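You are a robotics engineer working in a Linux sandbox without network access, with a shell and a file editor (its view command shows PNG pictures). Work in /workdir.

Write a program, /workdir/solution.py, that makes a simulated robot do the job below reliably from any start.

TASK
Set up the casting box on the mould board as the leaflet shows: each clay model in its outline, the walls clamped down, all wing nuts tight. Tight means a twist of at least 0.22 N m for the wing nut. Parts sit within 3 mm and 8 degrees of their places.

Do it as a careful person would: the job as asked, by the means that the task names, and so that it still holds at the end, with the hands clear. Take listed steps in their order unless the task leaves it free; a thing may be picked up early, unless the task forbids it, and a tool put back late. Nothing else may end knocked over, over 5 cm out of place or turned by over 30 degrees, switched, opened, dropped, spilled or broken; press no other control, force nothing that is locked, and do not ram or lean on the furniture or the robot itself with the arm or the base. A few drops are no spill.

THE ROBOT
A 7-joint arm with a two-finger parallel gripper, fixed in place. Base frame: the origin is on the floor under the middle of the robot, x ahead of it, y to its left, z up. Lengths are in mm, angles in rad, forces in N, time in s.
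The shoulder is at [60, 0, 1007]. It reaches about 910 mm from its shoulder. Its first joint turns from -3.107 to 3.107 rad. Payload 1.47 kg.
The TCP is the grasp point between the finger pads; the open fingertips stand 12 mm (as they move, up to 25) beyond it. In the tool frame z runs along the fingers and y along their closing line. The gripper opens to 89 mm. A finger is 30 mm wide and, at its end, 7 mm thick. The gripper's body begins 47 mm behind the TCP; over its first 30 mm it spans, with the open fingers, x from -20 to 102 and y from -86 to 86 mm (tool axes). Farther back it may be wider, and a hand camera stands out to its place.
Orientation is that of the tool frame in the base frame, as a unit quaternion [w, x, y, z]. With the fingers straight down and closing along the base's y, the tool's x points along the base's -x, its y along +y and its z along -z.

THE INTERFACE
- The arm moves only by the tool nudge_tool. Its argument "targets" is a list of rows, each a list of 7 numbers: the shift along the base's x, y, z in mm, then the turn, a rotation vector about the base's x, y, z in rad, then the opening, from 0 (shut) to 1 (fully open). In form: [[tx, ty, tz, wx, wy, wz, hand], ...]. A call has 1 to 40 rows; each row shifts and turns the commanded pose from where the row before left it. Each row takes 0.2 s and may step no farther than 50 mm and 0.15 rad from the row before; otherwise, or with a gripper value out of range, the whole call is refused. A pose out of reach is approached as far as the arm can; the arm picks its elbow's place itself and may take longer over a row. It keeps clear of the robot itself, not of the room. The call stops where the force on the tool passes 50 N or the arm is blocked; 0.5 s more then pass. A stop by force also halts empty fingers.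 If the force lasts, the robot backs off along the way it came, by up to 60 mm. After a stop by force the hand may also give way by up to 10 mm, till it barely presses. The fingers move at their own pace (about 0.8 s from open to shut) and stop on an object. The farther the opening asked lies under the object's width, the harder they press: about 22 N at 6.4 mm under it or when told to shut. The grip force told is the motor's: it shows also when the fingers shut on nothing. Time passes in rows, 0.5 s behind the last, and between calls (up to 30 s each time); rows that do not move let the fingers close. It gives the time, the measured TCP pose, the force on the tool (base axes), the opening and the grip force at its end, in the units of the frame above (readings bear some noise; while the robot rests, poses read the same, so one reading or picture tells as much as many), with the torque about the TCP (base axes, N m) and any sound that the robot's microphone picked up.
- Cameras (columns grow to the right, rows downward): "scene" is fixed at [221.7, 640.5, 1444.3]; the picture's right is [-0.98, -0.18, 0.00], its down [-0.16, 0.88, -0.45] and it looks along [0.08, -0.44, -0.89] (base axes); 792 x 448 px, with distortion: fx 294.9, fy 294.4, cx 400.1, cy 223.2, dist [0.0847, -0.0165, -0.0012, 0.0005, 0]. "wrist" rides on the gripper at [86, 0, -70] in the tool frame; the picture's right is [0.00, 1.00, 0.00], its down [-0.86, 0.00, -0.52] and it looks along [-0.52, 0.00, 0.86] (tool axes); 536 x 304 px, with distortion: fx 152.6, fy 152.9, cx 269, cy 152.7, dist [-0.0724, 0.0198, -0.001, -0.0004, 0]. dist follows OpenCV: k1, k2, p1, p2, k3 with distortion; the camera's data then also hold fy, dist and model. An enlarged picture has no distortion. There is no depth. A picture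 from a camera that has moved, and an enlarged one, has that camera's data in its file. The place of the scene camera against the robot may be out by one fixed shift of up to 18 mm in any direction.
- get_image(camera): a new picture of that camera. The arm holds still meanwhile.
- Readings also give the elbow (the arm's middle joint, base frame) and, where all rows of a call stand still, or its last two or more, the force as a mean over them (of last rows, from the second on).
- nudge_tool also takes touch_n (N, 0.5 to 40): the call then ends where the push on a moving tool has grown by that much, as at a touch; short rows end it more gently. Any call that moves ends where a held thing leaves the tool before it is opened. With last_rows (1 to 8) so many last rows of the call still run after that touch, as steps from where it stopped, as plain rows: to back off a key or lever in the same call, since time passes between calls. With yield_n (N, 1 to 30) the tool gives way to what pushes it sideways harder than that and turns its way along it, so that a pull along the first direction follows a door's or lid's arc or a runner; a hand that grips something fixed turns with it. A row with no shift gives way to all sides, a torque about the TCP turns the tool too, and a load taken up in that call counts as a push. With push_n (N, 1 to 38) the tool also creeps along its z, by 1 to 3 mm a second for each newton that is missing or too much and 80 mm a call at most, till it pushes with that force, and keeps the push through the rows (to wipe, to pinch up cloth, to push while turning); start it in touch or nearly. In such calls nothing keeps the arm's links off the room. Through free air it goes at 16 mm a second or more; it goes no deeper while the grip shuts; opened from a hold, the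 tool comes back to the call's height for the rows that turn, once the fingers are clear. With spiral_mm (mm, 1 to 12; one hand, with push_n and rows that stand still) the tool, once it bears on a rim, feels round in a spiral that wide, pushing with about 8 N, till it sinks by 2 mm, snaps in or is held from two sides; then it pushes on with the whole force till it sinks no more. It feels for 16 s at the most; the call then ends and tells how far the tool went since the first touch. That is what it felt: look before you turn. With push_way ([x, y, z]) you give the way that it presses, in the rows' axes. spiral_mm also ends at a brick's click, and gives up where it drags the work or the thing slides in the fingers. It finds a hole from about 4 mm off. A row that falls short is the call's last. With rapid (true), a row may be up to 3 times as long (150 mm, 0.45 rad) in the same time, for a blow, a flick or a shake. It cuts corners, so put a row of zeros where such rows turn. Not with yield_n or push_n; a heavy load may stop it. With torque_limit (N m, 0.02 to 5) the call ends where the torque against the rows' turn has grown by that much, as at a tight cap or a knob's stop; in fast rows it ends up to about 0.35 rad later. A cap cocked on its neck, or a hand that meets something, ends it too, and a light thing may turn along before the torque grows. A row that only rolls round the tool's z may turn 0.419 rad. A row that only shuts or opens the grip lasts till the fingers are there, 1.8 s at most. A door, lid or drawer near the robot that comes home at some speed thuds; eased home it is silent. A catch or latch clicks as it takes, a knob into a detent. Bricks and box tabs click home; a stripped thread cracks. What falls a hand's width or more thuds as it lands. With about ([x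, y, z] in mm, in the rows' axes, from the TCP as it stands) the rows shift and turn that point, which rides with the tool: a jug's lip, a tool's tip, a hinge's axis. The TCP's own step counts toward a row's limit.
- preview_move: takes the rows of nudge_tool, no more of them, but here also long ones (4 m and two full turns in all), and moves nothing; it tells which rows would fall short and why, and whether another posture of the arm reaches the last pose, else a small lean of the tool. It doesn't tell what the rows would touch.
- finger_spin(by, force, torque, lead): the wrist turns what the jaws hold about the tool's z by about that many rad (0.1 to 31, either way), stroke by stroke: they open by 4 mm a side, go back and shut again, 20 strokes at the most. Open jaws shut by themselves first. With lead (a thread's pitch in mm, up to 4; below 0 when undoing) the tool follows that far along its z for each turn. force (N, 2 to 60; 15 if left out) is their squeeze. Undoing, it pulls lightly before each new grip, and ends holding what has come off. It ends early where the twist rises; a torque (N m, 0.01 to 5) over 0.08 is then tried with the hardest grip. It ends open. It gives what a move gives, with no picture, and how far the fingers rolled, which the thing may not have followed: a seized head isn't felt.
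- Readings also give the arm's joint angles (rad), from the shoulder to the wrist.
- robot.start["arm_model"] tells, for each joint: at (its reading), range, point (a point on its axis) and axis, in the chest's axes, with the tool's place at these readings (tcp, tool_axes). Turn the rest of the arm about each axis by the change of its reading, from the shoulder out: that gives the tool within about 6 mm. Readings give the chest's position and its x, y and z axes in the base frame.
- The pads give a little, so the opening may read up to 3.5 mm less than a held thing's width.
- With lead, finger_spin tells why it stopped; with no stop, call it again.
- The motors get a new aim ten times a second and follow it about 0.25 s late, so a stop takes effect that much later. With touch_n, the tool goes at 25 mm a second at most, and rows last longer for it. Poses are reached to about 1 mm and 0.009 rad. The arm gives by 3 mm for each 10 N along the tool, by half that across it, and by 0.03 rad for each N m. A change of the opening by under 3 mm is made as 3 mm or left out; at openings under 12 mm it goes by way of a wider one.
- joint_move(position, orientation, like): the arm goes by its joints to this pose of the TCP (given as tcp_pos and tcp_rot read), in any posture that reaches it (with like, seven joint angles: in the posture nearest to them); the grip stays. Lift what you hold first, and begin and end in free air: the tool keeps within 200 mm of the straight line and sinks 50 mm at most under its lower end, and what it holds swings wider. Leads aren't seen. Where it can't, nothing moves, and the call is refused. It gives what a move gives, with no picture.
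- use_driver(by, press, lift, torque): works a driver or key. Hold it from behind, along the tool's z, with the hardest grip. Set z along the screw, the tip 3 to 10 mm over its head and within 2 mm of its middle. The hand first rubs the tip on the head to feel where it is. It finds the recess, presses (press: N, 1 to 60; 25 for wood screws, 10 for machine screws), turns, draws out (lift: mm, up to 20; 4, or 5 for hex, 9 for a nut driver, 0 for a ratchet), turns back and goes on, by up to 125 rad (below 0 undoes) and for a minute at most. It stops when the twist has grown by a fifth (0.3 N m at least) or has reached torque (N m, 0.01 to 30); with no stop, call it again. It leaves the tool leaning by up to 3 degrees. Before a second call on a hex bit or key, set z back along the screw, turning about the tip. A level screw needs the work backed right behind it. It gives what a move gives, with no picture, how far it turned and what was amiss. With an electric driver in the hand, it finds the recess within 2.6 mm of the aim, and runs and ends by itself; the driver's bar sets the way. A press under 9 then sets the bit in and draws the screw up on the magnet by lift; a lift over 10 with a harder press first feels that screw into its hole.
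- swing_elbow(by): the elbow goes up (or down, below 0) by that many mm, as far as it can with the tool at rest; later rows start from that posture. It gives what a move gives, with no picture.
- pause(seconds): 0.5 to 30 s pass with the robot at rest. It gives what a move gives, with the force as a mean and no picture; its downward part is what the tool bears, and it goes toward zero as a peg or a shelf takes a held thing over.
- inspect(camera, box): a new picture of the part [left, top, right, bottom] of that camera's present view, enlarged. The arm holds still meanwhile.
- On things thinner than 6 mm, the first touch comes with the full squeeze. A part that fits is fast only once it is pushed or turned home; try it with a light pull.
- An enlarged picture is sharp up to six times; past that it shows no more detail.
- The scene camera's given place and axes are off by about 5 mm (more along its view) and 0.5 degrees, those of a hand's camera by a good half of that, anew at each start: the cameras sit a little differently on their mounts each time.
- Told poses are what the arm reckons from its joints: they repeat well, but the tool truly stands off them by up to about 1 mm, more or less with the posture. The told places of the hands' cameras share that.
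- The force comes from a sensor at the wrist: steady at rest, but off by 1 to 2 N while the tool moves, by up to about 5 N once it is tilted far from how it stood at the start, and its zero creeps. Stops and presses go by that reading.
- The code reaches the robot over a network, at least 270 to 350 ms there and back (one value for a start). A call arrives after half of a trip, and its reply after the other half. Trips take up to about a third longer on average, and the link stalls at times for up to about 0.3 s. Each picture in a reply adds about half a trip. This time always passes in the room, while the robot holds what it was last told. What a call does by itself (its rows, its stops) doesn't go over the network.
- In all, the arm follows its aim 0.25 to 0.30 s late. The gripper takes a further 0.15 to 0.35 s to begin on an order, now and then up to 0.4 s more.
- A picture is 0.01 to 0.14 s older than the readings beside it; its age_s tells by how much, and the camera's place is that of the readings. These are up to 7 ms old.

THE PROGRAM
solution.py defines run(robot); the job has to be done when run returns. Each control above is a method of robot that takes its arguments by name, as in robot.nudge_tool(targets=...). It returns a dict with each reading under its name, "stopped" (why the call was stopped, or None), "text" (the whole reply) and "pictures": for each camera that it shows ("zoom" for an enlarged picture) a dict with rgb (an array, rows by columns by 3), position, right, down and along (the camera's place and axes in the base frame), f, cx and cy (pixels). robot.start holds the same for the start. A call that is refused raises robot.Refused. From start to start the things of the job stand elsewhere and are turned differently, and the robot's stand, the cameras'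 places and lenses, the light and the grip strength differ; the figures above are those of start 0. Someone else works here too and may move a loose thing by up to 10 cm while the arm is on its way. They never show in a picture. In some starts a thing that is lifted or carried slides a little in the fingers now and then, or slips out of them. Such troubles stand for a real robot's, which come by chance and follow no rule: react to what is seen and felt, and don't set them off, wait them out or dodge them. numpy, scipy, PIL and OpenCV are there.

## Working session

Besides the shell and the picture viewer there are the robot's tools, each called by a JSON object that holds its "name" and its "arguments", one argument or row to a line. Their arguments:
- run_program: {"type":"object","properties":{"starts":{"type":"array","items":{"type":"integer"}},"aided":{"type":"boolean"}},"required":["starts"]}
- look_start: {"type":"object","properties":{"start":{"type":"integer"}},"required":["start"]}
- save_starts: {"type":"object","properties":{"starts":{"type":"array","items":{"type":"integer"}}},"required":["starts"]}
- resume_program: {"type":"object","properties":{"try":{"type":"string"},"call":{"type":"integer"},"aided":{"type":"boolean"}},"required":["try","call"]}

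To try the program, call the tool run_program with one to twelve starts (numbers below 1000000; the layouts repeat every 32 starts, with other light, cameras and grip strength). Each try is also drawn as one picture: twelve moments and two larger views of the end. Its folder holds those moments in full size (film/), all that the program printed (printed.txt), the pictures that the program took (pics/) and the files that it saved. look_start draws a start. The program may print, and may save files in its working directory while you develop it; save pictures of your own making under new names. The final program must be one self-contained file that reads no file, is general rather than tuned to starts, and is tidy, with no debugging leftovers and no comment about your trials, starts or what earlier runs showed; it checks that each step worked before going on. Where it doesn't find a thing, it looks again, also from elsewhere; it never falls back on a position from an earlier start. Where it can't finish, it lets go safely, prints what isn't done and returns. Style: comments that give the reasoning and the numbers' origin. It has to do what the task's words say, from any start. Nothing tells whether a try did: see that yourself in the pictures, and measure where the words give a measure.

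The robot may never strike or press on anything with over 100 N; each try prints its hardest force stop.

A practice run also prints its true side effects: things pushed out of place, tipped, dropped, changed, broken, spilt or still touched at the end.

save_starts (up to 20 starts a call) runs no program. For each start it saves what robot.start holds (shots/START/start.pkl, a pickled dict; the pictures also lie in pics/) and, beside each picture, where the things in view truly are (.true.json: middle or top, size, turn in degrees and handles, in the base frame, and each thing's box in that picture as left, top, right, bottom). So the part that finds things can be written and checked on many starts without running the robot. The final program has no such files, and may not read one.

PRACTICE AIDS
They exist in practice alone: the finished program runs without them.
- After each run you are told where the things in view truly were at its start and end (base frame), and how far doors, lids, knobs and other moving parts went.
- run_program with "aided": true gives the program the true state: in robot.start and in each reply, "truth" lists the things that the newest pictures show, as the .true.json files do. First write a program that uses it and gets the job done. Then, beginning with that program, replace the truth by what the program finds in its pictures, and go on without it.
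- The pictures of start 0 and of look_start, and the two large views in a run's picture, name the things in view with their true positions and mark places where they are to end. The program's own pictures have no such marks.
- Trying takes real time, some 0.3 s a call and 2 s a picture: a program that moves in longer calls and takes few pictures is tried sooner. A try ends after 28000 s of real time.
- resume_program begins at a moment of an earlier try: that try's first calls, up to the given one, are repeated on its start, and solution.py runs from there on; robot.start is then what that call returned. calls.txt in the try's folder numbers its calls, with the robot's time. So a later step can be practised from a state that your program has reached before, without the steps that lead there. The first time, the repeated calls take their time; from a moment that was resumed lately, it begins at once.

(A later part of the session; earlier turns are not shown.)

View /tmp/m.png

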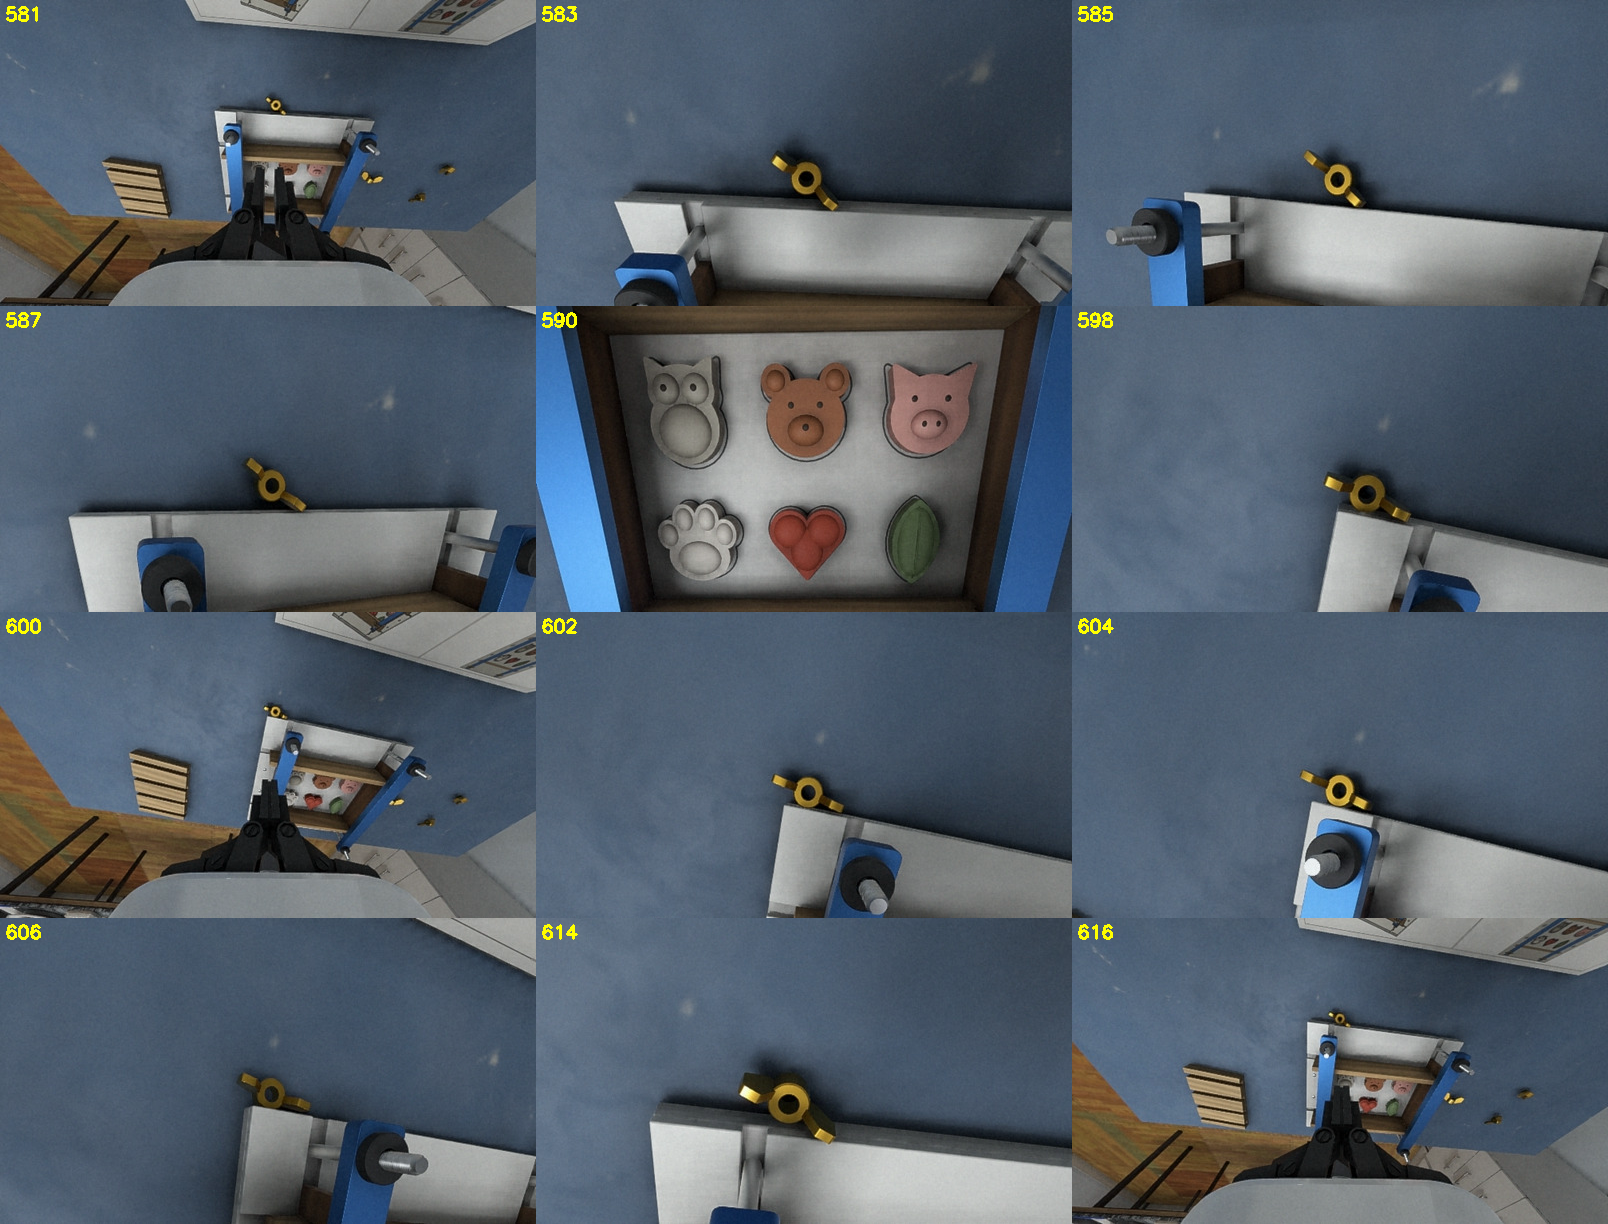

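{"name": "run_program", "arguments": {
  "starts": [96,102,103,104,105,106,107,108,109,110]
}}

```text
start 96: the program ran to its end; ended at 2216 s after 876 calls; force stops 0; side effects: none; picture: runs/047_start96/film.png
truly, at the start (base frame, mm): owl model middle [584.0, 12.0, 749.0], turned 142.0 degrees; bear model middle [745.0, -110.0, 749.0], turned -47.0 degrees; pig model middle [723.0, -30.0, 748.0], turned -159.0 degrees; paw model middle [540.0, 106.0, 748.0], turned 149.0 degrees; heart model middle [720.0, 152.0, 748.0], turned 90.0 degrees; leaf model middle [812.0, 155.0, 748.0], turned 11.0 degrees; long mould wall middle [217.0, 506.0, 772.0], turned -22.0 degrees; short mould wall middle [183.0, 421.0, 772.0], turned -22.0 degrees; clamp bar middle [394.0, 695.0, 746.0], turned -40.0 degrees; long mould wall middle [234.0, 549.0, 772.0], turned -22.0 degrees; short mould wall middle [200.0, 464.0, 772.0], turned -22.0 degrees; clamp bar middle [328.0, 671.0, 746.0], turned -42.0 degrees; thick washer middle [601.0, 162.0, 744.0], turned -74.0 degrees; thick washer middle [631.0, -85.0, 744.0], turned 66.0 degrees; thick washer middle [663.0, 25.0, 744.0], turned -113.0 degrees; thick washer middle [816.0, 2.0, 744.0], turned -112.0 degrees
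truly, at the end (base frame, mm): owl model middle [433.0, 377.0, 767.0], turned -45.0 degrees; bear model middle [476.0, 334.0, 767.0], turned -45.0 degrees; pig model middle [517.0, 292.0, 766.0], turned -45.0 degrees; paw model middle [388.0, 331.0, 766.0], turned -45.0 degrees; heart model middle [429.0, 287.0, 766.0], turned -45.0 degrees; leaf model middle [473.0, 247.0, 766.0], turned -45.0 degrees; long mould wall middle [504.0, 363.0, 778.0], turned 135.0 degrees; short mould wall middle [524.0, 241.0, 778.0], turned -135.0 degrees; clamp bar middle [382.0, 382.0, 810.0], turned -135.0 degrees; long mould wall middle [402.0, 261.0, 778.0], turned 135.0 degrees; short mould wall middle [382.0, 383.0, 778.0], turned -135.0 degrees; clamp bar middle [523.0, 241.0, 810.0], turned 45.0 degrees; thick washer middle [465.0, 466.0, 820.0], turned -39.0 degrees; thick washer middle [299.0, 299.0, 820.0], turned 147.0 degrees; thick washer middle [606.0, 324.0, 820.0], turned -105.0 degrees; thick washer middle [439.0, 157.0, 820.0], turned -27.0 degrees
Trying again: the owl slipped out of the fingers.
Trying again: the nut slipped out of the fingers.
The casting box is set up and clamped.

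start 102: the program ran to its end; ended at 2017 s after 817 calls; force stops 0; side effects: none; picture: runs/047_start102/film.png
truly, at the start (base frame, mm): owl model middle [698.0, -289.0, 749.0], turned -154.0 degrees; bear model middle [621.0, -215.0, 749.0], turned 128.0 degrees; pig model middle [383.0, -372.0, 748.0], turned 34.0 degrees; paw model middle [702.0, 147.0, 748.0], turned -20.0 degrees; heart model middle [516.0, -285.0, 748.0], turned -134.0 degrees; leaf model middle [579.0, -114.0, 748.0], turned -128.0 degrees; long mould wall middle [498.0, 401.0, 772.0], turned -99.0 degrees; short mould wall middle [407.0, 416.0, 772.0], turned -99.0 degrees; clamp bar middle [637.0, 431.0, 746.0], turned -78.0 degrees; long mould wall middle [543.0, 393.0, 772.0], turned -99.0 degrees; short mould wall middle [452.0, 408.0, 772.0], turned -99.0 degrees; clamp bar middle [731.0, 404.0, 746.0], turned 92.0 degrees; thick washer middle [471.0, -397.0, 744.0], turned 134.0 degrees; thick washer middle [410.0, -114.0, 744.0], turned -109.0 degrees; thick washer middle [497.0, -151.0, 744.0], turned -73.0 degrees; thick washer middle [735.0, -81.0, 744.0], turned 155.0 degrees
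truly, at the end (base frame, mm): owl model middle [573.0, 161.0, 767.0], turned -90.0 degrees; bear model middle [573.0, 101.0, 767.0], turned -90.0 degrees; pig model middle [572.0, 40.0, 766.0], turned -90.0 degrees; paw model middle [510.0, 160.0, 766.0], turned -90.0 degrees; heart model middle [507.0, 100.0, 766.0], turned -90.0 degrees; leaf model middle [508.0, 40.0, 766.0], turned -90.0 degrees; long mould wall middle [468.0, 100.0, 778.0], turned -90.0 degrees; short mould wall middle [541.0, 200.0, 778.0], turned 180.0 degrees; clamp bar middle [541.0, 0.0, 810.0], turned 0.0 degrees; long mould wall middle [612.0, 100.0, 778.0], turned -90.0 degrees; short mould wall middle [540.0, 0.0, 778.0], turned -180.0 degrees; clamp bar middle [541.0, 201.0, 810.0], turned 0.0 degrees; thick washer middle [423.0, 0.0, 820.0], turned -142.0 degrees; thick washer middle [423.0, 201.0, 820.0], turned -60.0 degrees; thick washer middle [659.0, 0.0, 820.0], turned -27.0 degrees; thick washer middle [658.0, 201.0, 820.0], turned -112.0 degrees
Trying again: the nut slipped out of the fingers.
The casting box is set up and clamped.

start 103: the program ran to its end; ended at 2641 s after 1069 calls; force stops 0; side effects: none; picture: runs/047_start103/film.png
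truly, at the start (base frame, mm): owl model middle [746.0, 125.0, 749.0], turned 41.0 degrees; bear model middle [606.0, 142.0, 749.0], turned -103.0 degrees; pig model middle [704.0, 56.0, 748.0], turned -161.0 degrees; paw model middle [537.0, 100.0, 748.0], turned 57.0 degrees; heart model middle [664.0, -4.0, 748.0], turned 10.0 degrees; leaf model middle [733.0, -88.0, 748.0], turned 163.0 degrees; long mould wall middle [193.0, 511.0, 772.0], turned -19.0 degrees; short mould wall middle [163.0, 424.0, 772.0], turned -19.0 degrees; clamp bar middle [303.0, 604.0, 746.0], turned -41.0 degrees; long mould wall middle [208.0, 554.0, 772.0], turned -19.0 degrees; short mould wall middle [178.0, 467.0, 772.0], turned -19.0 degrees; clamp bar middle [417.0, 608.0, 746.0], turned -51.0 degrees; thick washer middle [627.0, 444.0, 744.0], turned 121.0 degrees; thick washer middle [821.0, 67.0, 744.0], turned 40.0 degrees; thick washer middle [466.0, 59.0, 744.0], turned 132.0 degrees; thick washer middle [575.0, -31.0, 744.0], turned 118.0 degrees
truly, at the end (base frame, mm): owl model middle [433.0, 376.0, 767.0], turned -45.0 degrees; bear model middle [476.0, 334.0, 767.0], turned -45.0 degrees; pig model middle [518.0, 292.0, 766.0], turned -45.0 degrees; paw model middle [388.0, 332.0, 766.0], turned -45.0 degrees; heart model middle [429.0, 287.0, 766.0], turned -45.0 degrees; leaf model middle [472.0, 246.0, 766.0], turned 134.0 degrees; long mould wall middle [504.0, 362.0, 778.0], turned -45.0 degrees; short mould wall middle [523.0, 240.0, 778.0], turned 45.0 degrees; clamp bar middle [382.0, 382.0, 810.0], turned -135.0 degrees; long mould wall middle [402.0, 260.0, 778.0], turned 135.0 degrees; short mould wall middle [382.0, 382.0, 778.0], turned -135.0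 degrees; clamp bar middle [523.0, 241.0, 810.0], turned -135.0 degrees; thick washer middle [466.0, 465.0, 820.0], turned -23.0 degrees; thick washer middle [440.0, 158.0, 820.0], turned 78.0 degrees; thick washer middle [299.0, 299.0, 820.0], turned 176.0 degrees; wing nut middle [440.0, 157.0, 834.0], turned -3.0 degrees
Trying again: the jaws shut to 0 mm, the bear measures 46.
Trying again: the short wall doesn't go into its place.
Trying again: the short wall touched down too early.
The casting box is set up and clamped.

start 104: the program crashed; ended at 64 s after 27 calls; force stops 0; side effects: none; picture: runs/047_start104/film.png
truly, at the start (base frame, mm): owl model middle [561.0, 405.0, 749.0], turned 89.0 degrees; bear model middle [368.0, 155.0, 749.0], turned 16.0 degrees; pig model middle [520.0, 195.0, 748.0], turned 179.0 degrees; paw model middle [557.0, 126.0, 748.0], turned -43.0 degrees; heart model middle [464.0, 38.0, 748.0], turned 89.0 degrees; leaf model middle [654.0, 368.0, 748.0], turned 149.0 degrees; long mould wall middle [52.0, 536.0, 772.0], turned -45.0 degrees; short mould wall middle [-13.0, 471.0, 772.0], turned -45.0 degrees; clamp bar middle [97.0, 676.0, 746.0], turned -41.0 degrees; long mould wall middle [84.0, 569.0, 772.0], turned -45.0 degrees; short mould wall middle [19.0, 504.0, 772.0], turned -45.0 degrees; clamp bar middle [227.0, 813.0, 746.0], turned -61.0 degrees; thick washer middle [440.0, 553.0, 744.0], turned 18.0 degrees; thick washer middle [412.0, 197.0, 744.0], turned 90.0 degrees; thick washer middle [708.0, 306.0, 744.0], turned 65.0 degrees; thick washer middle [667.0, 131.0, 744.0], turned -125.0 degrees
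truly, at the end (base frame, mm): owl model middle [561.0, 405.0, 749.0], turned 89.0 degrees; bear model middle [368.0, 155.0, 749.0], turned 16.0 degrees; pig model middle [520.0, 195.0, 748.0], turned 179.0 degrees; paw model middle [557.0, 126.0, 748.0], turned -43.0 degrees; heart model middle [464.0, 38.0, 748.0], turned 89.0 degrees; leaf model middle [654.0, 368.0, 748.0], turned 149.0 degrees; long mould wall middle [52.0, 536.0, 772.0], turned -45.0 degrees; short mould wall middle [-13.0, 471.0, 772.0], turned -45.0 degrees; clamp bar middle [97.0, 676.0, 746.0], turned -41.0 degrees; long mould wall middle [84.0, 569.0, 772.0], turned -45.0 degrees; short mould wall middle [19.0, 504.0, 772.0], turned -45.0 degrees; clamp bar middle [227.0, 813.0, 746.0], turned -61.0 degrees; thick washer middle [440.0, 553.0, 744.0], turned 18.0 degrees; thick washer middle [412.0, 197.0, 744.0], turned 90.0 degrees; thick washer middle [708.0, 306.0, 744.0], turned 65.0 degrees; thick washer middle [667.0, 131.0, 744.0], turned -125.0 degrees
Traceback (most recent call last):
  File "solution.py", line 2438, in run
    try: _run(_Spy(robot))
         ~~~~^^^^^^^^^^^^^
  File "solution.py", line 2357, in run
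    job.run()
    ~~~~~~~^^
  File "solution.py", line 2331, in run
    self.survey(tiles)
    ~~~~~~~~~~~^^^^^^^
  File "solution.py", line 2383, in g
    pre=(s.hold,a[0].T.copy() if a and hasattr(a[0],'kind') else None);r=f(s,*a,**k);after(s,r,pre,*a,**k);return r
                                                                         ~^^^^^^^^^^
  File "solution.py", line 1594, in survey
    for thing in self.identify(pictures, frame, half, sorted(set(missing)), keep, 0.72, where):
                 ~~~~~~~~~~~~~^^^^^^^^^^^^^^^^^^^^^^^^^^^^^^^^^^^^^^^^^^^^^^^^^^^^^^^^^^^^^^^^
  File "solution.py", line 1535, in identify
    for merit, T, picture in search.find(kind, rests.get(kind, []), keep):
                             ~~~~~~~~~~~^^^^^^^^^^^^^^^^^^^^^^^^^^^^^^^^^
  File "solution.py", line 2426, in _f
    r=_find(s,*a,**k);_S['merit']=sorted(_S.get('merit',[])+[round(float(x[0]),2) for x in r])[::-1][:2];return r
  File "solution.py", line 887, in find
    in_view = min(1, 2 * fit.count / len(shape.edges_from(apply(inv(T), picture.eye))))
                     ~~~~~~~~~~~~~~^~~~~~~~~~~~~~~~~~~~~~~~~~~~~~~~~~~~~~~~~~~~~~~~~~~
ZeroDivisionError: division by zero

start 105: the program ran to its end; ended at 2509 s after 1042 calls; force stops 1, the hardest at 50 N; side effects: none; picture: runs/047_start105/film.png
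truly, at the start (base frame, mm): owl model middle [393.0, -115.0, 749.0], turned 137.0 degrees; bear model middle [243.0, -228.0, 749.0], turned -109.0 degrees; pig model middle [336.0, -210.0, 748.0], turned 179.0 degrees; paw model middle [605.0, -65.0, 748.0], turned -151.0 degrees; heart model middle [483.0, -363.0, 748.0], turned 141.0 degrees; leaf model middle [550.0, -322.0, 748.0], turned -175.0 degrees; long mould wall middle [328.0, 367.0, 772.0], turned -88.0 degrees; short mould wall middle [236.0, 363.0, 772.0], turned -88.0 degrees; clamp bar middle [606.0, 328.0, 746.0], turned 92.0 degrees; long mould wall middle [374.0, 368.0, 772.0], turned -88.0 degrees; short mould wall middle [282.0, 365.0, 772.0], turned -88.0 degrees; clamp bar middle [488.0, 354.0, 746.0], turned -119.0 degrees; thick washer middle [575.0, 125.0, 744.0], turned -132.0 degrees; thick washer middle [471.0, -167.0, 744.0], turned 87.0 degrees; thick washer middle [467.0, -282.0, 744.0], turned -139.0 degrees; thick washer middle [545.0, -41.0, 744.0], turned 148.0 degrees
truly, at the end (base frame, mm): owl model middle [422.0, 111.0, 767.0], turned -90.0 degrees; bear model middle [422.0, 50.0, 767.0], turned -90.0 degrees; pig model middle [422.0, -9.0, 766.0], turned -90.0 degrees; paw model middle [359.0, 110.0, 766.0], turned -90.0 degrees; heart model middle [357.0, 50.0, 766.0], turned -90.0 degrees; leaf model middle [359.0, -9.0, 766.0], turned -90.0 degrees; long mould wall middle [318.0, 50.0, 778.0], turned -90.0 degrees; short mould wall middle [390.0, 150.0, 778.0], turned -180.0 degrees; clamp bar middle [391.0, 150.0, 810.0], turned 0.0 degrees; long mould wall middle [462.0, 50.0, 778.0], turned -90.0 degrees; short mould wall middle [390.0, -50.0, 778.0],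 turned 180.0 degrees; clamp bar middle [391.0, -50.0, 810.0], turned -180.0 degrees; thick washer middle [272.0, 149.0, 820.0], turned 95.0 degrees; thick washer middle [272.0, -50.0, 820.0], turned -90.0 degrees; wing nut middle [508.0, 150.0, 834.0], turned -35.0 degrees; wing nut middle [272.0, 150.0, 834.0], turned 5.0 degrees
Trying again: the washer slipped out of the fingers.
Trying again: the jaws shut to 0 mm, the washer measures 21.
Trying again: the washer slipped out of the fingers.
Trying again: the nut slipped out of the fingers.
Trying again: the nut slipped out of the fingers.
The casting box is set up and clamped.

start 106: the program ran to its end; ended at 1981 s after 813 calls; force stops 0; side effects: none; picture: runs/047_start106/film.png
truly, at the start (base frame, mm): owl model middle [388.0, -469.0, 749.0], turned 174.0 degrees; bear model middle [429.0, -308.0, 749.0], turned -150.0 degrees; pig model middle [519.0, -409.0, 748.0], turned 9.0 degrees; paw model middle [411.0, -207.0, 748.0], turned -22.0 degrees; heart model middle [436.0, -406.0, 748.0], turned -82.0 degrees; leaf model middle [304.0, -468.0, 748.0], turned -125.0 degrees; long mould wall middle [416.0, 336.0, 772.0], turned -108.0 degrees; short mould wall middle [329.0, 365.0, 772.0], turned -108.0 degrees; clamp bar middle [700.0, 365.0, 746.0], turned 49.0 degrees; long mould wall middle [460.0, 322.0, 772.0], turned -108.0 degrees; short mould wall middle [373.0, 351.0, 772.0], turned -108.0 degrees; clamp bar middle [542.0, 309.0, 746.0], turned 92.0 degrees; thick washer middle [277.0, 60.0, 744.0], turned 37.0 degrees; thick washer middle [560.0, -291.0, 744.0], turned -155.0 degrees; thick washer middle [296.0, -265.0, 744.0], turned 24.0 degrees; thick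 washer middle [631.0, -309.0, 744.0], turned -70.0 degrees
truly, at the end (base frame, mm): owl model middle [473.0, 61.0, 767.0], turned -90.0 degrees; bear model middle [473.0, 1.0, 767.0], turned -90.0 degrees; pig model middle [473.0, -60.0, 766.0], turned -90.0 degrees; paw model middle [409.0, 60.0, 766.0], turned -90.0 degrees; heart model middle [407.0, 0.0, 766.0], turned -90.0 degrees; leaf model middle [408.0, -59.0, 766.0], turned -90.0 degrees; long mould wall middle [369.0, 0.0, 778.0], turned -90.0 degrees; short mould wall middle [441.0, 100.0, 778.0], turned 180.0 degrees; clamp bar middle [441.0, 100.0, 810.0], turned -180.0 degrees; long mould wall middle [512.0, 0.0, 778.0], turned -90.0 degrees; short mould wall middle [440.0, -100.0, 778.0], turned 180.0 degrees; clamp bar middle [440.0, -100.0, 810.0], turned 0.0 degrees; thick washer middle [558.0, 100.0, 820.0], turned 80.0 degrees; thick washer middle [559.0, -100.0, 820.0], turned -102.0 degrees; thick washer middle [322.0, 100.0, 820.0], turned 107.0 degrees; thick washer middle [323.0, -100.0, 820.0], turned -64.0 degrees
The casting box is set up and clamped.

start 107: the program ran to its end; ended at 2203 s after 898 calls; force stops 0; side effects: none; picture: runs/047_start107/film.png
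truly, at the start (base frame, mm): owl model middle [652.0, 389.0, 749.0], turned -133.0 degrees; bear model middle [410.0, 136.0, 749.0], turned 111.0 degrees; pig model middle [517.0, 249.0, 748.0], turned 135.0 degrees; paw model middle [692.0, 255.0, 748.0], turned -106.0 degrees; heart model middle [240.0, 294.0, 748.0], turned 166.0 degrees; leaf model middle [475.0, 95.0, 748.0], turned 167.0 degrees; long mould wall middle [46.0, 644.0, 772.0], turned -48.0 degrees; short mould wall middle [-23.0, 583.0, 772.0], turned -48.0 degrees; clamp bar middle [137.0, 731.0, 746.0], turned 142.0 degrees; long mould wall middle [80.0, 675.0, 772.0], turned -48.0 degrees; short mould wall middle [11.0, 614.0, 772.0], turned -48.0 degrees; clamp bar middle [325.0, 715.0, 746.0], turned -47.0 degrees; thick washer middle [655.0, 61.0, 744.0], turned 28.0 degrees; thick washer middle [443.0, 591.0, 744.0], turned -7.0 degrees; thick washer middle [713.0, 347.0, 744.0], turned -121.0 degrees; thick washer middle [575.0, 78.0, 744.0], turned -119.0 degrees
truly, at the end (base frame, mm): owl model middle [292.0, 518.0, 767.0], turned -45.0 degrees; bear model middle [334.0, 476.0, 767.0], turned -45.0 degrees; pig model middle [376.0, 433.0, 766.0], turned -45.0 degrees; paw model middle [247.0, 473.0, 766.0], turned -45.0 degrees; heart model middle [288.0, 430.0, 766.0], turned -44.0 degrees; leaf model middle [331.0, 388.0, 766.0], turned 135.0 degrees; long mould wall middle [260.0, 402.0, 778.0], turned -45.0 degrees; short mould wall middle [241.0, 524.0, 778.0], turned -135.0 degrees; clamp bar middle [241.0, 523.0, 810.0], turned -135.0 degrees; long mould wall middle [362.0, 504.0, 778.0], turned -45.0 degrees; short mould wall middle [382.0, 382.0, 778.0], turned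 -135.0 degrees; clamp bar middle [381.0, 382.0, 810.0], turned -135.0 degrees; thick washer middle [298.0, 298.0, 820.0], turned 66.0 degrees; thick washer middle [465.0, 466.0, 820.0], turned -111.0 degrees; thick washer middle [158.0, 440.0, 820.0], turned -37.0 degrees; wing nut middle [299.0, 298.0, 834.0], turned 19.0 degrees
Trying again: the jaws shut to 0 mm, the owl measures 34.
Trying again: the nut has turned in the fingers.
Trying again: the nut has turned in the fingers.
The casting box is set up and clamped.

start 108: the program ran to its end; ended at 2028 s after 788 calls; force stops 0; side effects: none; picture: runs/047_start108/film.png
truly, at the start (base frame, mm): owl model middle [422.0, -397.0, 749.0], turned -69.0 degrees; bear model middle [542.0, -192.0, 749.0], turned 72.0 degrees; pig model middle [572.0, -447.0, 748.0], turned -53.0 degrees; paw model middle [437.0, -143.0, 748.0], turned -34.0 degrees; heart model middle [662.0, -270.0, 748.0], turned 18.0 degrees; leaf model middle [800.0, -251.0, 748.0], turned 151.0 degrees; long mould wall middle [472.0, 387.0, 772.0], turned -82.0 degrees; short mould wall middle [381.0, 375.0, 772.0], turned -82.0 degrees; clamp bar middle [612.0, 397.0, 746.0], turned -94.0 degrees; long mould wall middle [518.0, 393.0, 772.0], turned -82.0 degrees; short mould wall middle [426.0, 381.0, 772.0], turned -82.0 degrees; clamp bar middle [668.0, 459.0, 746.0], turned -88.0 degrees; thick washer middle [711.0, 177.0, 744.0], turned 96.0 degrees; thick washer middle [432.0, -75.0, 744.0], turned -6.0 degrees; thick washer middle [377.0, -250.0, 744.0], turned -92.0 degrees; thick washer middle [723.0, -54.0, 744.0], turned 120.0 degrees
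truly, at the end (base frame, mm): owl model middle [572.0, 161.0, 767.0], turned -90.0 degrees; bear model middle [572.0, 100.0, 767.0], turned -90.0 degrees; pig model middle [572.0, 40.0, 766.0], turned -90.0 degrees; paw model middle [509.0, 159.0, 766.0], turned -90.0 degrees; heart model middle [507.0, 100.0, 766.0], turned -90.0 degrees; leaf model middle [509.0, 40.0, 766.0], turned 90.0 degrees; long mould wall middle [468.0, 100.0, 778.0], turned -90.0 degrees; short mould wall middle [541.0, 200.0, 778.0], turned -180.0 degrees; clamp bar middle [541.0, 0.0, 810.0], turned 180.0 degrees; long mould wall middle [612.0, 100.0, 778.0], turned -90.0 degrees; short mould wall middle [541.0, 0.0, 778.0], turned -180.0 degrees; clamp bar middle [541.0, 200.0, 810.0], turned -180.0 degrees; thick washer middle [659.0, 200.0, 820.0], turned -39.0 degrees; thick washer middle [422.0, 200.0, 820.0], turned 85.0 degrees; thick washer middle [422.0, 0.0, 820.0], turned -54.0 degrees; thick washer middle [658.0, 0.0, 820.0], turned 123.0 degrees
The casting box is set up and clamped.

start 109: the program ran to its end; ended at 1931 s after 742 calls; force stops 0; side effects: none; picture: runs/047_start109/film.png
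truly, at the start (base frame, mm): owl model middle [648.0, 170.0, 749.0], turned 21.0 degrees; bear model middle [662.0, -5.0, 749.0], turned -27.0 degrees; pig model middle [513.0, -6.0, 748.0], turned 115.0 degrees; paw model middle [547.0, 53.0, 748.0], turned 42.0 degrees; heart model middle [497.0, 202.0, 748.0], turned -53.0 degrees; leaf model middle [426.0, 72.0, 748.0], turned 4.0 degrees; long mould wall middle [47.0, 566.0, 772.0], turned -56.0 degrees; short mould wall middle [-30.0, 514.0, 772.0], turned -56.0 degrees; clamp bar middle [141.0, 675.0, 746.0], turned -37.0 degrees; long mould wall middle [85.0, 591.0, 772.0], turned -56.0 degrees; short mould wall middle [8.0, 540.0, 772.0], turned -56.0 degrees; clamp bar middle [300.0, 652.0, 746.0], turned -49.0 degrees; thick washer middle [590.0, -18.0, 744.0], turned 171.0 degrees; thick washer middle [621.0, 265.0, 744.0], turned -167.0 degrees; thick washer middle [777.0, 239.0, 744.0], turned 180.0 degrees; thick washer middle [586.0, 311.0, 744.0], turned 73.0 degrees
truly, at the end (base frame, mm): owl model middle [292.0, 447.0, 767.0], turned -45.0 degrees; bear model middle [334.0, 404.0, 767.0], turned -45.0 degrees; pig model middle [377.0, 363.0, 766.0], turned -45.0 degrees; paw model middle [247.0, 402.0, 766.0], turned -46.0 degrees; heart model middle [288.0, 358.0, 766.0], turned -45.0 degrees; leaf model middle [331.0, 317.0, 766.0], turned -45.0 degrees; long mould wall middle [261.0, 331.0, 778.0], turned -45.0 degrees; short mould wall middle [241.0, 453.0, 778.0], turned -135.0 degrees; clamp bar middle [241.0, 452.0, 810.0], turned -135.0 degrees; long mould wall middle [362.0, 433.0, 778.0], turned -45.0 degrees; short mould wall middle [382.0, 311.0, 778.0], turned -135.0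 degrees; clamp bar middle [383.0, 312.0, 810.0], turned -135.0 degrees; thick washer middle [158.0, 369.0, 820.0], turned -103.0 degrees; thick washer middle [466.0, 394.0, 820.0], turned -127.0 degrees; thick washer middle [299.0, 228.0, 820.0], turned -144.0 degrees; wing nut middle [299.0, 228.0, 834.0], turned 32.0 degrees
The casting box is set up and clamped.

start 110: the program ran to its end; ended at 2094 s after 836 calls; force stops 0; side effects: none; picture: runs/047_start110/film.png
truly, at the start (base frame, mm): owl model middle [472.0, 108.0, 749.0], turned 15.0 degrees; bear model middle [647.0, 85.0, 749.0], turned 45.0 degrees; pig model middle [333.0, 171.0, 748.0], turned -20.0 degrees; paw model middle [843.0, 257.0, 748.0], turned 45.0 degrees; heart model middle [837.0, 150.0, 748.0], turned -89.0 degrees; leaf model middle [570.0, 54.0, 748.0], turned 53.0 degrees; long mould wall middle [130.0, 581.0, 772.0], turned -12.0 degrees; short mould wall middle [110.0, 491.0, 772.0], turned -12.0 degrees; clamp bar middle [413.0, 674.0, 746.0], turned 143.0 degrees; long mould wall middle [139.0, 626.0, 772.0], turned -12.0 degrees; short mould wall middle [120.0, 536.0, 772.0], turned -12.0 degrees; clamp bar middle [286.0, 670.0, 746.0], turned -57.0 degrees; thick washer middle [532.0, 482.0, 744.0], turned -49.0 degrees; thick washer middle [675.0, 393.0, 744.0], turned 121.0 degrees; thick washer middle [600.0, 155.0, 744.0], turned -104.0 degrees; thick washer middle [494.0, 170.0, 744.0], turned -129.0 degrees
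truly, at the end (base frame, mm): owl model middle [398.0, 412.0, 767.0], turned -45.0 degrees; bear model middle [441.0, 369.0, 767.0], turned -45.0 degrees; pig model middle [483.0, 327.0, 766.0], turned -45.0 degrees; paw model middle [353.0, 366.0, 766.0], turned -46.0 degrees; heart model middle [394.0, 323.0, 766.0], turned -45.0 degrees; leaf model middle [437.0, 282.0, 766.0], turned 135.0 degrees; long mould wall middle [468.0, 398.0, 778.0], turned 135.0 degrees; short mould wall middle [488.0, 276.0, 778.0], turned -135.0 degrees; clamp bar middle [347.0, 418.0, 810.0], turned 45.0 degrees; long mould wall middle [367.0, 296.0, 778.0], turned 135.0 degrees; short mould wall middle [347.0, 418.0, 778.0], turned -135.0 degrees; clamp bar middle [489.0, 275.0, 810.0], turned 45.0 degrees; thick washer middle [429.0, 501.0, 820.0], turned -52.0 degrees; thick washer middle [572.0, 359.0, 820.0], turned 52.0 degrees; thick washer middle [405.0, 193.0, 820.0], turned -98.0 degrees; thick washer middle [264.0, 333.0, 820.0], turned -89.0 degrees
Trying again: the nut has turned in the fingers.
Trying again: the nut has turned in the fingers.
Trying again: the nut has turned in the fingers.
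Trying again: the nut has turned in the fingers.
The casting box is set up and clamped.
```

```bash
cd /workdir && cat dev/p4.py; sed -n '335,371p' dev/p1.py
```

```text
# ---------------------------------------------------------------------------
# Finding the board, and calibrating the hand camera on it.
# ---------------------------------------------------------------------------
TABLE_HEIGHTS = (710.0, 740.0, 770.0)    # what work tables measure; the board's size tells the true one


def plan_view(picture, image, frame, half, step):
    """The image as it lies on the xy plane of a frame, and its pixels per mm there (0 out of view)."""
    x, y = np.meshgrid(*(np.arange(-h, h + 0.01, step) for h in half))
    points = apply(frame, np.dstack([x, y, 0 * x]))
    return picture.sample(image, picture.project(points)), picture.shows(points, 2) * picture.pixels_per_mm(points)


def spot_board(picture, around, reach):
    """The best match of a white plate with four grey grooves in a wide picture: (correlation, pose)."""
    step, half = 5.0, 215.0
    whiteness = np.sqrt(picture.rgb.min(2).astype(np.float32))
    x, y = np.meshgrid(*[np.arange(-half, half + 0.01, step / 2)] * 2)
    best = (-1.0, None)
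    for z in np.add(TABLE_HEIGHTS, BOARD_THICK):
        view, seen = plan_view(picture, whiteness, flat(*around[:2], z), [reach + half] * 2, step)
        view = np.where(seen, view, np.median(whiteness)).astype(np.float32)
        for yaw in np.radians(np.arange(0, 180, 4)):
            u, v = np.abs(x * np.cos(yaw) + y * np.sin(yaw)), np.abs(y * np.cos(yaw) - x * np.sin(yaw))
            beyond = np.maximum(u - BOARD_HALF[0], v - BOARD_HALF[1])
            groove = (np.abs(u - GROOVE_X) < GROOVE_HALF) | (np.abs(v - GROOVE_Y) < GROOVE_HALF)
            plate = cv2.GaussianBlur((beyond < 0) * (1 - 0.5 * groove), (0, 0), 1)[::2, ::2]
            area = beyond[::2, ::2] < 14    # the plate and a dark rim of table round it
            plate = (plate - plate[area].mean()) * area
            match, mean, square = (cv2.matchTemplate(image, kernel.astype(np.float32), cv2.TM_CCORR)
                                   for image, kernel in ((view, plate), (view, area / area.sum()),
                                                         (view * view, area / area.sum())))
            match /= np.linalg.norm(plate) * np.sqrt(area.sum() * (square - mean * mean).clip(1))
            _, score, _, cell = cv2.minMaxLoc(match)
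            if score > best[0]:
                best = score, flat(*(around[:2] + step * np.array(cell) - reach), z, yaw)
    return best


def fit_outlines(picture, guesses, reach):
    """The board's pose as one close picture shows it, if it lies within reach of one of the guesses."""
    shifts = grid((1, 0, 0), (0, 1, 0), reach, reach, 1.5)
    fits = [refine(OUTLINES, T, [picture], (8, 8, 15, 0.02, 0.02, 0.1), reaches=(3.5, 2.5, 1.8, 1.2, 0.8, 0.6))
            for T in sweep(OUTLINES, guesses, shifts, [picture], 1.0, keep=4)]
    return max(fits, key=lambda fit: fit.support)


def white_of(picture, board):
    """The board's tone. Its hue is taken only where the light doesn't burn it out."""
    points = apply(board, grid((1, 0, 0), (0, 1, 0), GROOVE_X + 6, GROOVE_Y + 6, 2))
    tones = picture.sample(picture.tone, picture.project(points)[None])[0]
    hues = tones / tones.mean(1, keepdims=True)
    return np.median(hues[tones.max(1) < np.sqrt(240)], axis=0) * np.median(tones)


def calibrate(pictures, boards):
    """The camera's correction and the board's pose with which all pictures agree.

    boards: the board's pose as each picture shows it without a correction.
    """
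    start = flat(*np.mean([T[:3, 3] for T in boards], axis=0), yaw_of(boards[0]))
    matches = []
    for picture, T in zip(pictures, boards):
        points = apply(T, OUTLINES.point)
        uv, normals, weight = picture.find_edges(points, OUTLINES.tangent @ T[:3, :3].T, 0.6, lines=True)
        good = (weight > 0.3) & picture.shows(points, 4)
        matches.append((picture, OUTLINES.point[good], uv[good],
                        normals[good] / picture.pixels_per_mm(points[good])[:, None]))

    def unpack(x):
        return pose(x[:3], x[3:6]), stepped(start, x[6:], np.eye(3))

    def misses(x):
        correction, board = unpack(x)
        out = []
        for picture, points, uv, normals in matches:
            picture.correct(correction)
            out.append(((picture.project(apply(board, points)) - uv) * normals).sum(1))
        return np.concatenate(out)

    # The board lies level: its two tilts stay at 0.
    free = np.delete(np.eye(12), (9, 10), axis=1) * ([1] * 3 + [0.01] * 3 + [1] * 3 + [0.01])
    solution = optimize.least_squares(lambda x: misses(free @ x), np.zeros(10), loss="soft_l1", f_scale=0.3)
    return (*unpack(free @ solution.x), np.sqrt(np.mean(misses(free @ solution.x) ** 2)))


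# ---------------------------------------------------------------------------
# Finding things that rest on a level surface: their outlines are matched against
# a plan view of the pictures' edges, and the best matches are fitted in full.
# ---------------------------------------------------------------------------
PLAN_STEP = 1.5


class Rest:
    """One way for a shape to rest on a surface at z = 0, centred on the z axis."""

    def __init__(self, kind, turn=np.eye(4), period=2 * np.pi, level=None, prop=0.0):
        """period: the turn about the vertical after which it looks the same.

        level: the height of the edges to match, if it isn't that of most edges that show from above.
        prop: the height of a bump that it rocks on.
        """
        shape, R = SHAPES[kind], turn[:3, :3]
        x, y, _ = apply(turn, shape.middle)
        self.T = shifted(turn, (-x, -y, prop - apply(turn, shape.vertices)[:, 2].min()))
        self.tilt = 0.003 + prop / shape.radius / 2
        if level == 0:
            edges = np.flatnonzero(shape.point[:, 2] < 0.1)
        else:
            edges = shape.edges_from(apply(inv(self.T), (1, 2, 5000)))
            edges = edges[np.maximum(shape.face_a[edges] @ R[2], shape.face_b[edges] @ R[2]) > 0.05]
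        points, tangents = apply(self.T, shape.point[edges]), shape.tangent[edges] @ R.T
        self.level = 2 * round(np.median(points[:, 2]) / 2) if level is None else level
        near = (np.abs(points[:, 2] - self.level) < 8) & (np.abs(tangents[:, 2]) < 0.7)
        self.points = points[near] @ (1, 1j, 0)
        self.ways = np.exp(2j * np.angle(tangents[near] @ (1, 1j, 0)))
        # Turns are tried so finely that the outline's tips move by 3 mm.
        self.yaws = np.linspace(0, period, int(period * np.abs(self.points).max() / 3) + 1, endpoint=False)


def shadow(things, eye, frame, half, step=PLAN_STEP, rim=1.5):
    """The cells of a plan view that things cover as seen from the eye, with a rim round them."""
    mask = np.zeros([int((2 * h + 0.01) / step) + 1 for h in half[::-1]], np.uint8)
    to_frame = inv(frame)
    eye = apply(to_frame, eye)
    for shape, T in things:
        for corners in shape.corners:
            corners = apply(to_frame @ T, corners)
            flattened = eye[:2] + (corners - eye)[:, :2] * eye[2] / (eye[2] - corners[:, 2:]).clip(20)
            cv2.fillConvexPoly(mask, cv2.convexHull(np.round((flattened + half) / step).astype(np.int32)), 1)
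    return cv2.dilate(mask, np.ones((2 * round(rim / step) + 1,) * 2, np.uint8)) > 0


def edge_field(pictures, frame, half, known):
    """The edges on a frame's plane as complex numbers: strength from 0 to 1, and twice their direction."""
    total, weights = 0, 1e-9
    for picture in pictures:
        tone, scale = plan_view(picture, picture.tone, frame, half, PLAN_STEP)
        gx, gy = (cv2.Sobel(tone, -1, i, 1 - i, scale=1 / 8) for i in (1, 0))
        field = ((gy - 1j * gx) ** 2).sum(2)
        strength = np.sqrt(np.abs(field)) + 1e-6
        # Where pictures overlap, the one with the finest pixels counts most.
        weight = scale ** 4 * ~shadow(picture.screens + known, picture.eye, frame, half)
        total, weights = total + weight * field / strength / (strength + 0.3), weights + weight
    return ndimage.gaussian_filter(total / weights, 0.8).astype(np.complex64)


class Search:
    """Looks for shapes on the plane of a frame, within half (x, y) of its origin, beside the known things."""

    def __init__(self, pictures, frame, half, known):
        self.pictures, self.frame, self.half = pictures, frame, np.array(half, float)
        # What lies under the plane is background.
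        self.known = [(shape, T) for shape, T in known if apply(T, shape.vertices)[:, 2].max() > frame[2, 3] + 1]
        self.spectra = {}

    def matches(self, rest, keep):
        """The poses at which the outline matches best, with their scores."""
        if rest.level not in self.spectra:
            field = edge_field(self.pictures, self.frame @ flat(0, 0, rest.level), self.half, self.known)
            self.spectra[rest.level] = fft.fft2(field, [fft.next_fast_len(n) for n in field.shape])
        spectrum = self.spectra[rest.level]
        best, best_yaw = np.zeros(spectrum.shape, np.float32), np.zeros(spectrum.shape, np.float32)
        for yaw in rest.yaws:
            cells = np.round(-rest.points * np.exp(1j * yaw) / PLAN_STEP)
            template = np.zeros_like(spectrum)
            np.add.at(template, (cells.imag.astype(int) % best.shape[0], cells.real.astype(int) % best.shape[1]),
                      np.conj(rest.ways * np.exp(2j * yaw)) / len(cells))
            score = fft.ifft2(fft.fft2(template) * spectrum).real
            best_yaw[score > best] = yaw
            best = np.maximum(best, score)
        found = []
        for _ in range(keep):
            _, score, _, (x, y) = cv2.minMaxLoc(best)
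            place = flat(*(PLAN_STEP * np.array((x, y)) - self.half), 0, best_yaw[y, x])
            found.append((score, self.frame @ place @ rest.T))
            # A long thing also matches all along itself.
            axes = int(max(6, rest.points.real.max() / 2.5) / PLAN_STEP), int(5 / PLAN_STEP)
            cv2.ellipse(best, (x, y), axes, float(np.degrees(best_yaw[y, x])), 0, 360, 0, -1)
        return [(score, T) for score, T in found if score > 0.08]

    def find(self, kind, rests, keep):
        """The best matches of a kind of thing, as (merit, fitted pose, the picture that shows it best).

        The merit adds half the match's score to the fit's support: the true thing gets 0.8 to 1.3.
        """
        shape, fits = SHAPES[kind], []
        for rest in rests:
            for score, T in self.matches(rest, keep):
                picture = max(self.pictures, key=lambda p: len(shape.edges_seen(T, p, self.known)) ** 2
                              * p.pixels_per_mm(T[:3, 3]))
                fit = refine(shape, T, [picture], (5, 5, 0.3 + 20 * rest.tilt, rest.tilt, rest.tilt, 0.2),
                             screens=self.known, reaches=(3.5, 2.5, 1.8, 1.2, 0.8, 0.6))
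                place = fit.T @ inv(rest.T)
                T = flat(*place[:2, 3], self.frame[2, 3], yaw_of(place)) @ rest.T
                # A thing of which less than half is in view can't be told from a look-alike.
                in_view = min(1, 2 * fit.count / len(shape.edges_from(apply(inv(T), picture.eye))))
                fits.append((fit.support * in_view + score / 2, T, picture))
        return fits


@functools.lru_cache(32)
def coloured(picture, name, slack=0.0):
    """1 where a pixel is nearer to the named colour than to any other, give or take slack.

    Brightness counts little, as shade changes it twenty times more than it changes the hue.
    """
    r, g, b = np.moveaxis(2 * np.log(picture.tone / picture.white), -1, 0)
    distances = {key: np.sqrt((r - g - red) ** 2 + (b - g - blue) ** 2 + (((r + g + b) / 3 - bright) / 20) ** 2)
                 for key, (red, blue, bright) in COLOURS.items()}
    return (distances[name] <= np.min(list(distances.values()), axis=0) + slack).astype(np.float32)


def colour_share(picture, kind, T, screens):
    """How much of a part at T has its kind's colour in the picture."""
    points = apply(T, SHAPES[kind].inner)
    points = points[picture.sees(points, screens)]
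    return picture.sample(coloured(picture, kind, 0.05), picture.project(points)[None]).mean() if len(points) else 0


class Patches:
    """Where plan views show a kind's colour that the known things don't account for.

    A cell counts for the thing if it has the colour and against it if it hasn't. It doesn't count if it
    lies off the table, or in a thing that looks alike, or in another thing that might hide the one sought.
    """

    def __init__(self, kind, pictures, frame, half, ground, alike, others):
        self.shape, self.frame, self.half, self.views = SHAPES[kind], frame, np.array(half, float), []
        self.step = np.clip(max(half) / 120, 0.5, PLAN_STEP)
        for picture in pictures:
            colour, seen = plan_view(picture, coloured(picture, kind), frame, half, self.step)
            eye = picture.eye
            telling = (seen > 0) & self.shadow(ground + others, eye) & ~self.shadow(alike + picture.screens, eye, 3)
            # Blur and glints rob a thing of colour more often than they lend it to its surroundings.
            self.views.append((eye, np.where(colour > 0.5, 1, (self.shadow(others, eye) - 1) / 2) * telling))

    def shadow(self, things, eye, rim=0):
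        return shadow(things, eye, self.frame, self.half, self.step, rim)

    def spots(self):
        """The middles of the patches, those nearest to the thing's size first."""
        size, found = 0.6 * np.prod(np.sort(np.ptp(self.shape.vertices, axis=0))[1:]) / self.step ** 2, []
        for _, cells in self.views:
            _, _, stats, middles = cv2.connectedComponentsWithStats(ndimage.binary_opening(cells > 0).astype(np.uint8))
            found += zip(np.abs(np.log(stats[1:, cv2.CC_STAT_AREA] / size)), middles[1:] * self.step - self.half)
        return [apply(self.frame, (*middle, 0)) for misfit, middle in sorted(found, key=lambda f: f[0]) if misfit < 2.3]

    def covered(self, T):
        """The counts of the cells that the thing covers at T."""
        return np.concatenate([cells[self.shadow([(self.shape, T)], eye)] for eye, cells in self.views])

    def fit(self, reach):
        """The pose, with its middle within reach (x, y, z) of the frame's origin, that covers the patches best."""
        def unpack(x):
            return self.frame @ pose(x[:3], Rotation.from_euler("ZYX", x[3:]).as_rotvec()) @ pose(-self.shape.middle)

        bounds = [(-limit, limit) for limit in (*reach, np.pi, np.pi / 2, np.pi)]
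        return unpack(optimize.differential_evolution(lambda x: -self.covered(unpack(x)).sum(), bounds, maxiter=100,
                                                      tol=0, polish=False, seed=0).x)


def peg_tone(picture, name, T):
    """How bright the brighter of a model's peg places is against its surroundings, with the model's frame at T."""
    ring = np.c_[oval(0, 0, 1, sides=12), np.zeros(12)]

    def tone(place, radius):
        pixels = picture.project(apply(T, (*place, 0) + radius * ring))
        return np.median(picture.sample(picture.tone, pixels[None]).mean(2))

    return max(tone(place, 1.2) / tone(place, 5) for place in PEG_PLACES[name])


def bare_share(picture, name, board):
    """How much of a model's printed outline shows with the same bare board on both its sides."""
    own = np.abs(OUTLINES.point - KIT[name][0][:3, 3]).max(1) < 30
    rows = OUTLINES.point[own] + np.multiply.outer((-2.5, 0, 2.5), np.cross(OUTLINES.tangent[own], UP))
    left, line, right = picture.sample(picture.tone, picture.project(apply(board, rows))).mean(2)
    return np.mean((line < 0.93 * np.minimum(left, right)) & (np.abs(left / right - 1) < 0.06))


# A nut that lies on its side rolls onto one wing, by 14.7 degrees. One that has fallen
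# may also lie on both wing tips and the hub's rim, with its axis dipping by 32.7 degrees.
NUT_DIP = 0.57
RESTS = {name: [Rest(name, period=np.pi if name == "leaf" else 2 * np.pi)] for name in MODELS}
RESTS.update({
    "long wall": [Rest("long wall", period=np.pi)],
    "short wall": [Rest("short wall", period=np.pi)],
    "bar": [Rest("bar", period=np.pi)],
    "washer": [Rest("washer", period=0)],
    "nut": [Rest("nut", pose(turn=(0, roll, 0)) @ STANDING) for roll in (0.257, -0.257)]
           + [Rest("nut", period=np.pi, level=16),    # midway between the tops of hub and wings
              Rest("nut", pose(turn=(NUT_DIP, 0, 0)) @ STANDING)],
    "leaflet": [Rest("leaflet", flat(0, 0, 0, yaw), np.pi, level=0) for yaw in (0, np.pi)],
    "tub": [Rest("tub", period=0, level=0)],
})
# Further ways in which a part may lie after a fall.
OVERTURNED = pose((0, 0, MODEL_THICK), (0, np.pi, 0))
FALLEN = {name: [Rest(name, OVERTURNED, prop=RELIEF)] for name in MODELS}
FALLEN.update({kind: [Rest(kind, flat(0, 0, 0, yaw) @ STANDING, np.pi) for yaw in (0, np.pi)]
               for kind in ("long wall", "short wall")})
FALLEN["washer"] = [Rest("washer", STANDING, np.pi, level=16)]
TWO_FACED = ("bar", "washer")    # these are the same either way up
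# A nut may also stand on its wings and a bar on its narrow side, from where they have to be toppled.
AWKWARD = {"nut": [Rest("nut", OVERTURNED, np.pi, level=18)], "bar": [Rest("bar", STANDING, np.pi)]}


def righting(kind, T):
    """The turn that brings a part at T to its nearest rest.

    The more work a rest leaves to do, the farther away it counts: by 0.5 rad if fallen, by 1.2 on a rim.
    """
    twins = [(1, 1, 1), (-1, -1, 1)] + [(1, 1, -1)] * (kind in TWO_FACED)
    rests = RESTS[kind] + FALLEN.get(kind, []) * (kind != "washer")
    ups = [(rest.T[2, :3] * twin, 0.5 * (rest not in RESTS[kind])) for rest in rests for twin in twins]
    ups += [(unit(T[2, :3] * (1, 1, 0)), 1.2)] * (kind in (*MODELS, "washer"))
    up, _ = min(ups, key=lambda up: np.arccos(np.clip(T[2, :3] @ up[0], -1, 1)) + up[1])
    up = T[:3, :3] @ up
    return unit(np.cross(up, UP)) * np.arccos(min(up[2], 1))
            miss = misses(T)
            J = np.array([(misses(stepped(T, n, axes)) - miss) / n.sum() for n in nudges]).T
            # Neighbouring samples share their errors, so each counts as good to 0.5 mm only.
            weight = trust / (1 + (miss / (0.4 * reach)) ** 2) / 0.5 ** 2
            prior = 1 / np.square(spread)
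            step = -np.linalg.solve(J.T * weight @ J + np.diag(prior),
                                    J.T @ (weight * miss) + prior * difference(T, expected, axes))
            T = stepped(T, step, axes)
        # An edge counts as found within 0.45 mm, or within a pixel where those are coarser.
        slack = np.maximum(0.45, 1 / np.concatenate([m[2] for m in matches]))
        support, count = np.mean((trust > 0.3) & (np.abs(misses(T)) < slack)), len(trust)
    return Fit(T, support, count)


def sweep(shape, poses, shifts, pictures, blur, screens=(), keep=3):
    """Tries each pose with each shift on pictures blurred by blur mm; gives the best poses, shifted."""
    results = []
    for T in poses:
        total, count = np.zeros(len(shifts)), 0
        for picture in pictures:
            seen = shape.edges_seen(T, picture, screens)
            seen = seen[::max(1, len(seen) // 120)]
            if len(seen):
                points = apply(T, shape.point[seen])
                _, normals = picture.across(points, shape.tangent[seen] @ T[:3, :3].T)
                scale = picture.pixels_per_mm(points).mean()
                total += picture.edge_score(picture.project(points + shifts[:, None]), normals, blur * scale).sum(1)
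                count += len(seen)
        results.append((total.max() / (count + 10), shifted(T, shifts[total.argmax()])))
    return [T for _, T in sorted(results, key=lambda r: -r[0])[:keep]]


def grid(a, b, half_a, half_b, step):
    """Shifts along the directions a and b."""
    i, j = np.meshgrid(*(step * np.arange(-int(h / step), int(h / step) + 1) for h in (half_a, half_b)))
    return i.reshape(-1, 1) * np.asarray(a, float) + j.reshape(-1, 1) * np.asarray(b, float)
```

```bash
cd /workdir && python3 dev/ev.py 047_start96 047_start103 047_start105 047_start107 047_start110; grep -n -i "force" runs/047_start105/log.txt | cut -c1-300
```

```text
## 047_start96
43 the owl slipped out of the finger o(z745 l0 m1.3) shove o(z745 l0 m1.3) OK
456 the nut slipped out of the finger n(z747 l123 m1.15) stood n(z747 l90 m1.19) aside n(z747 l90 m1.14) stood n(z750 l0 m1.13) OK
## 047_start103
54 the jaws shut to 0 mm, the bear m b(z746 l0 m1.32) OK
301 the short wall doesn't go into it F:short wall touched d aside s(z766 l0 m1.34) l(z777 l19A m1.09) aside l(z777 l19A m1.02) aside l(z766 l0 m1.3) OK
## 047_start105
29 the robot refused a move (it foun o(z746 l0 m1.37) shove o(z746 l0 m1.22) shove o(z746 l0 m1.17) OK
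316 the washer slipped out of the fin w(z751 l90 m1.17) shove- F:jaws shut to 0 mm, w F:robot refused a move w(z751 l90 m0.99) shove- F:washer slipped out o F:robot refused a move w(z751 l90 m1.16) shove- aside w(z751 l90 m1.21) stood w(z744 l0 m1.27) OK
436 the nut slipped out of the finger n(z750 l0 m1.15) OK
649 the nut slipped out of the finger n(z747 l123 m1.21) stood n(z748 l90 m1.23) stood n(z750 l0 m1.18) OK
## 047_start107
42 the jaws shut to 0 mm, the owl me o(z746 l0 m1.33) shove o(z746 l0 m1.32) OK
424 the nut has turned in the fingers aside n(z751 l0 m1.12) OK
495 the nut has turned in the fingers aside n(z751 l0 m1.12) OK
## 047_start110
419 the nut has turned in the fingers aside n(z748 l90 m1.07) F:nut has turned in fi F:nut has turned in fi aside n(z750 l0 m1.1) OK
558 the nut has turned in the fingers aside n(z750 l0 m1.1) OK
146: 351  829   ! nudge_tool {} stopped in row 1: the force on the tool passed its limit at 50 N (the readings are from after the stop); the commanded pose is now the measured one [] gap 9.9 F [-1.2, 0.1, 2.6]
```

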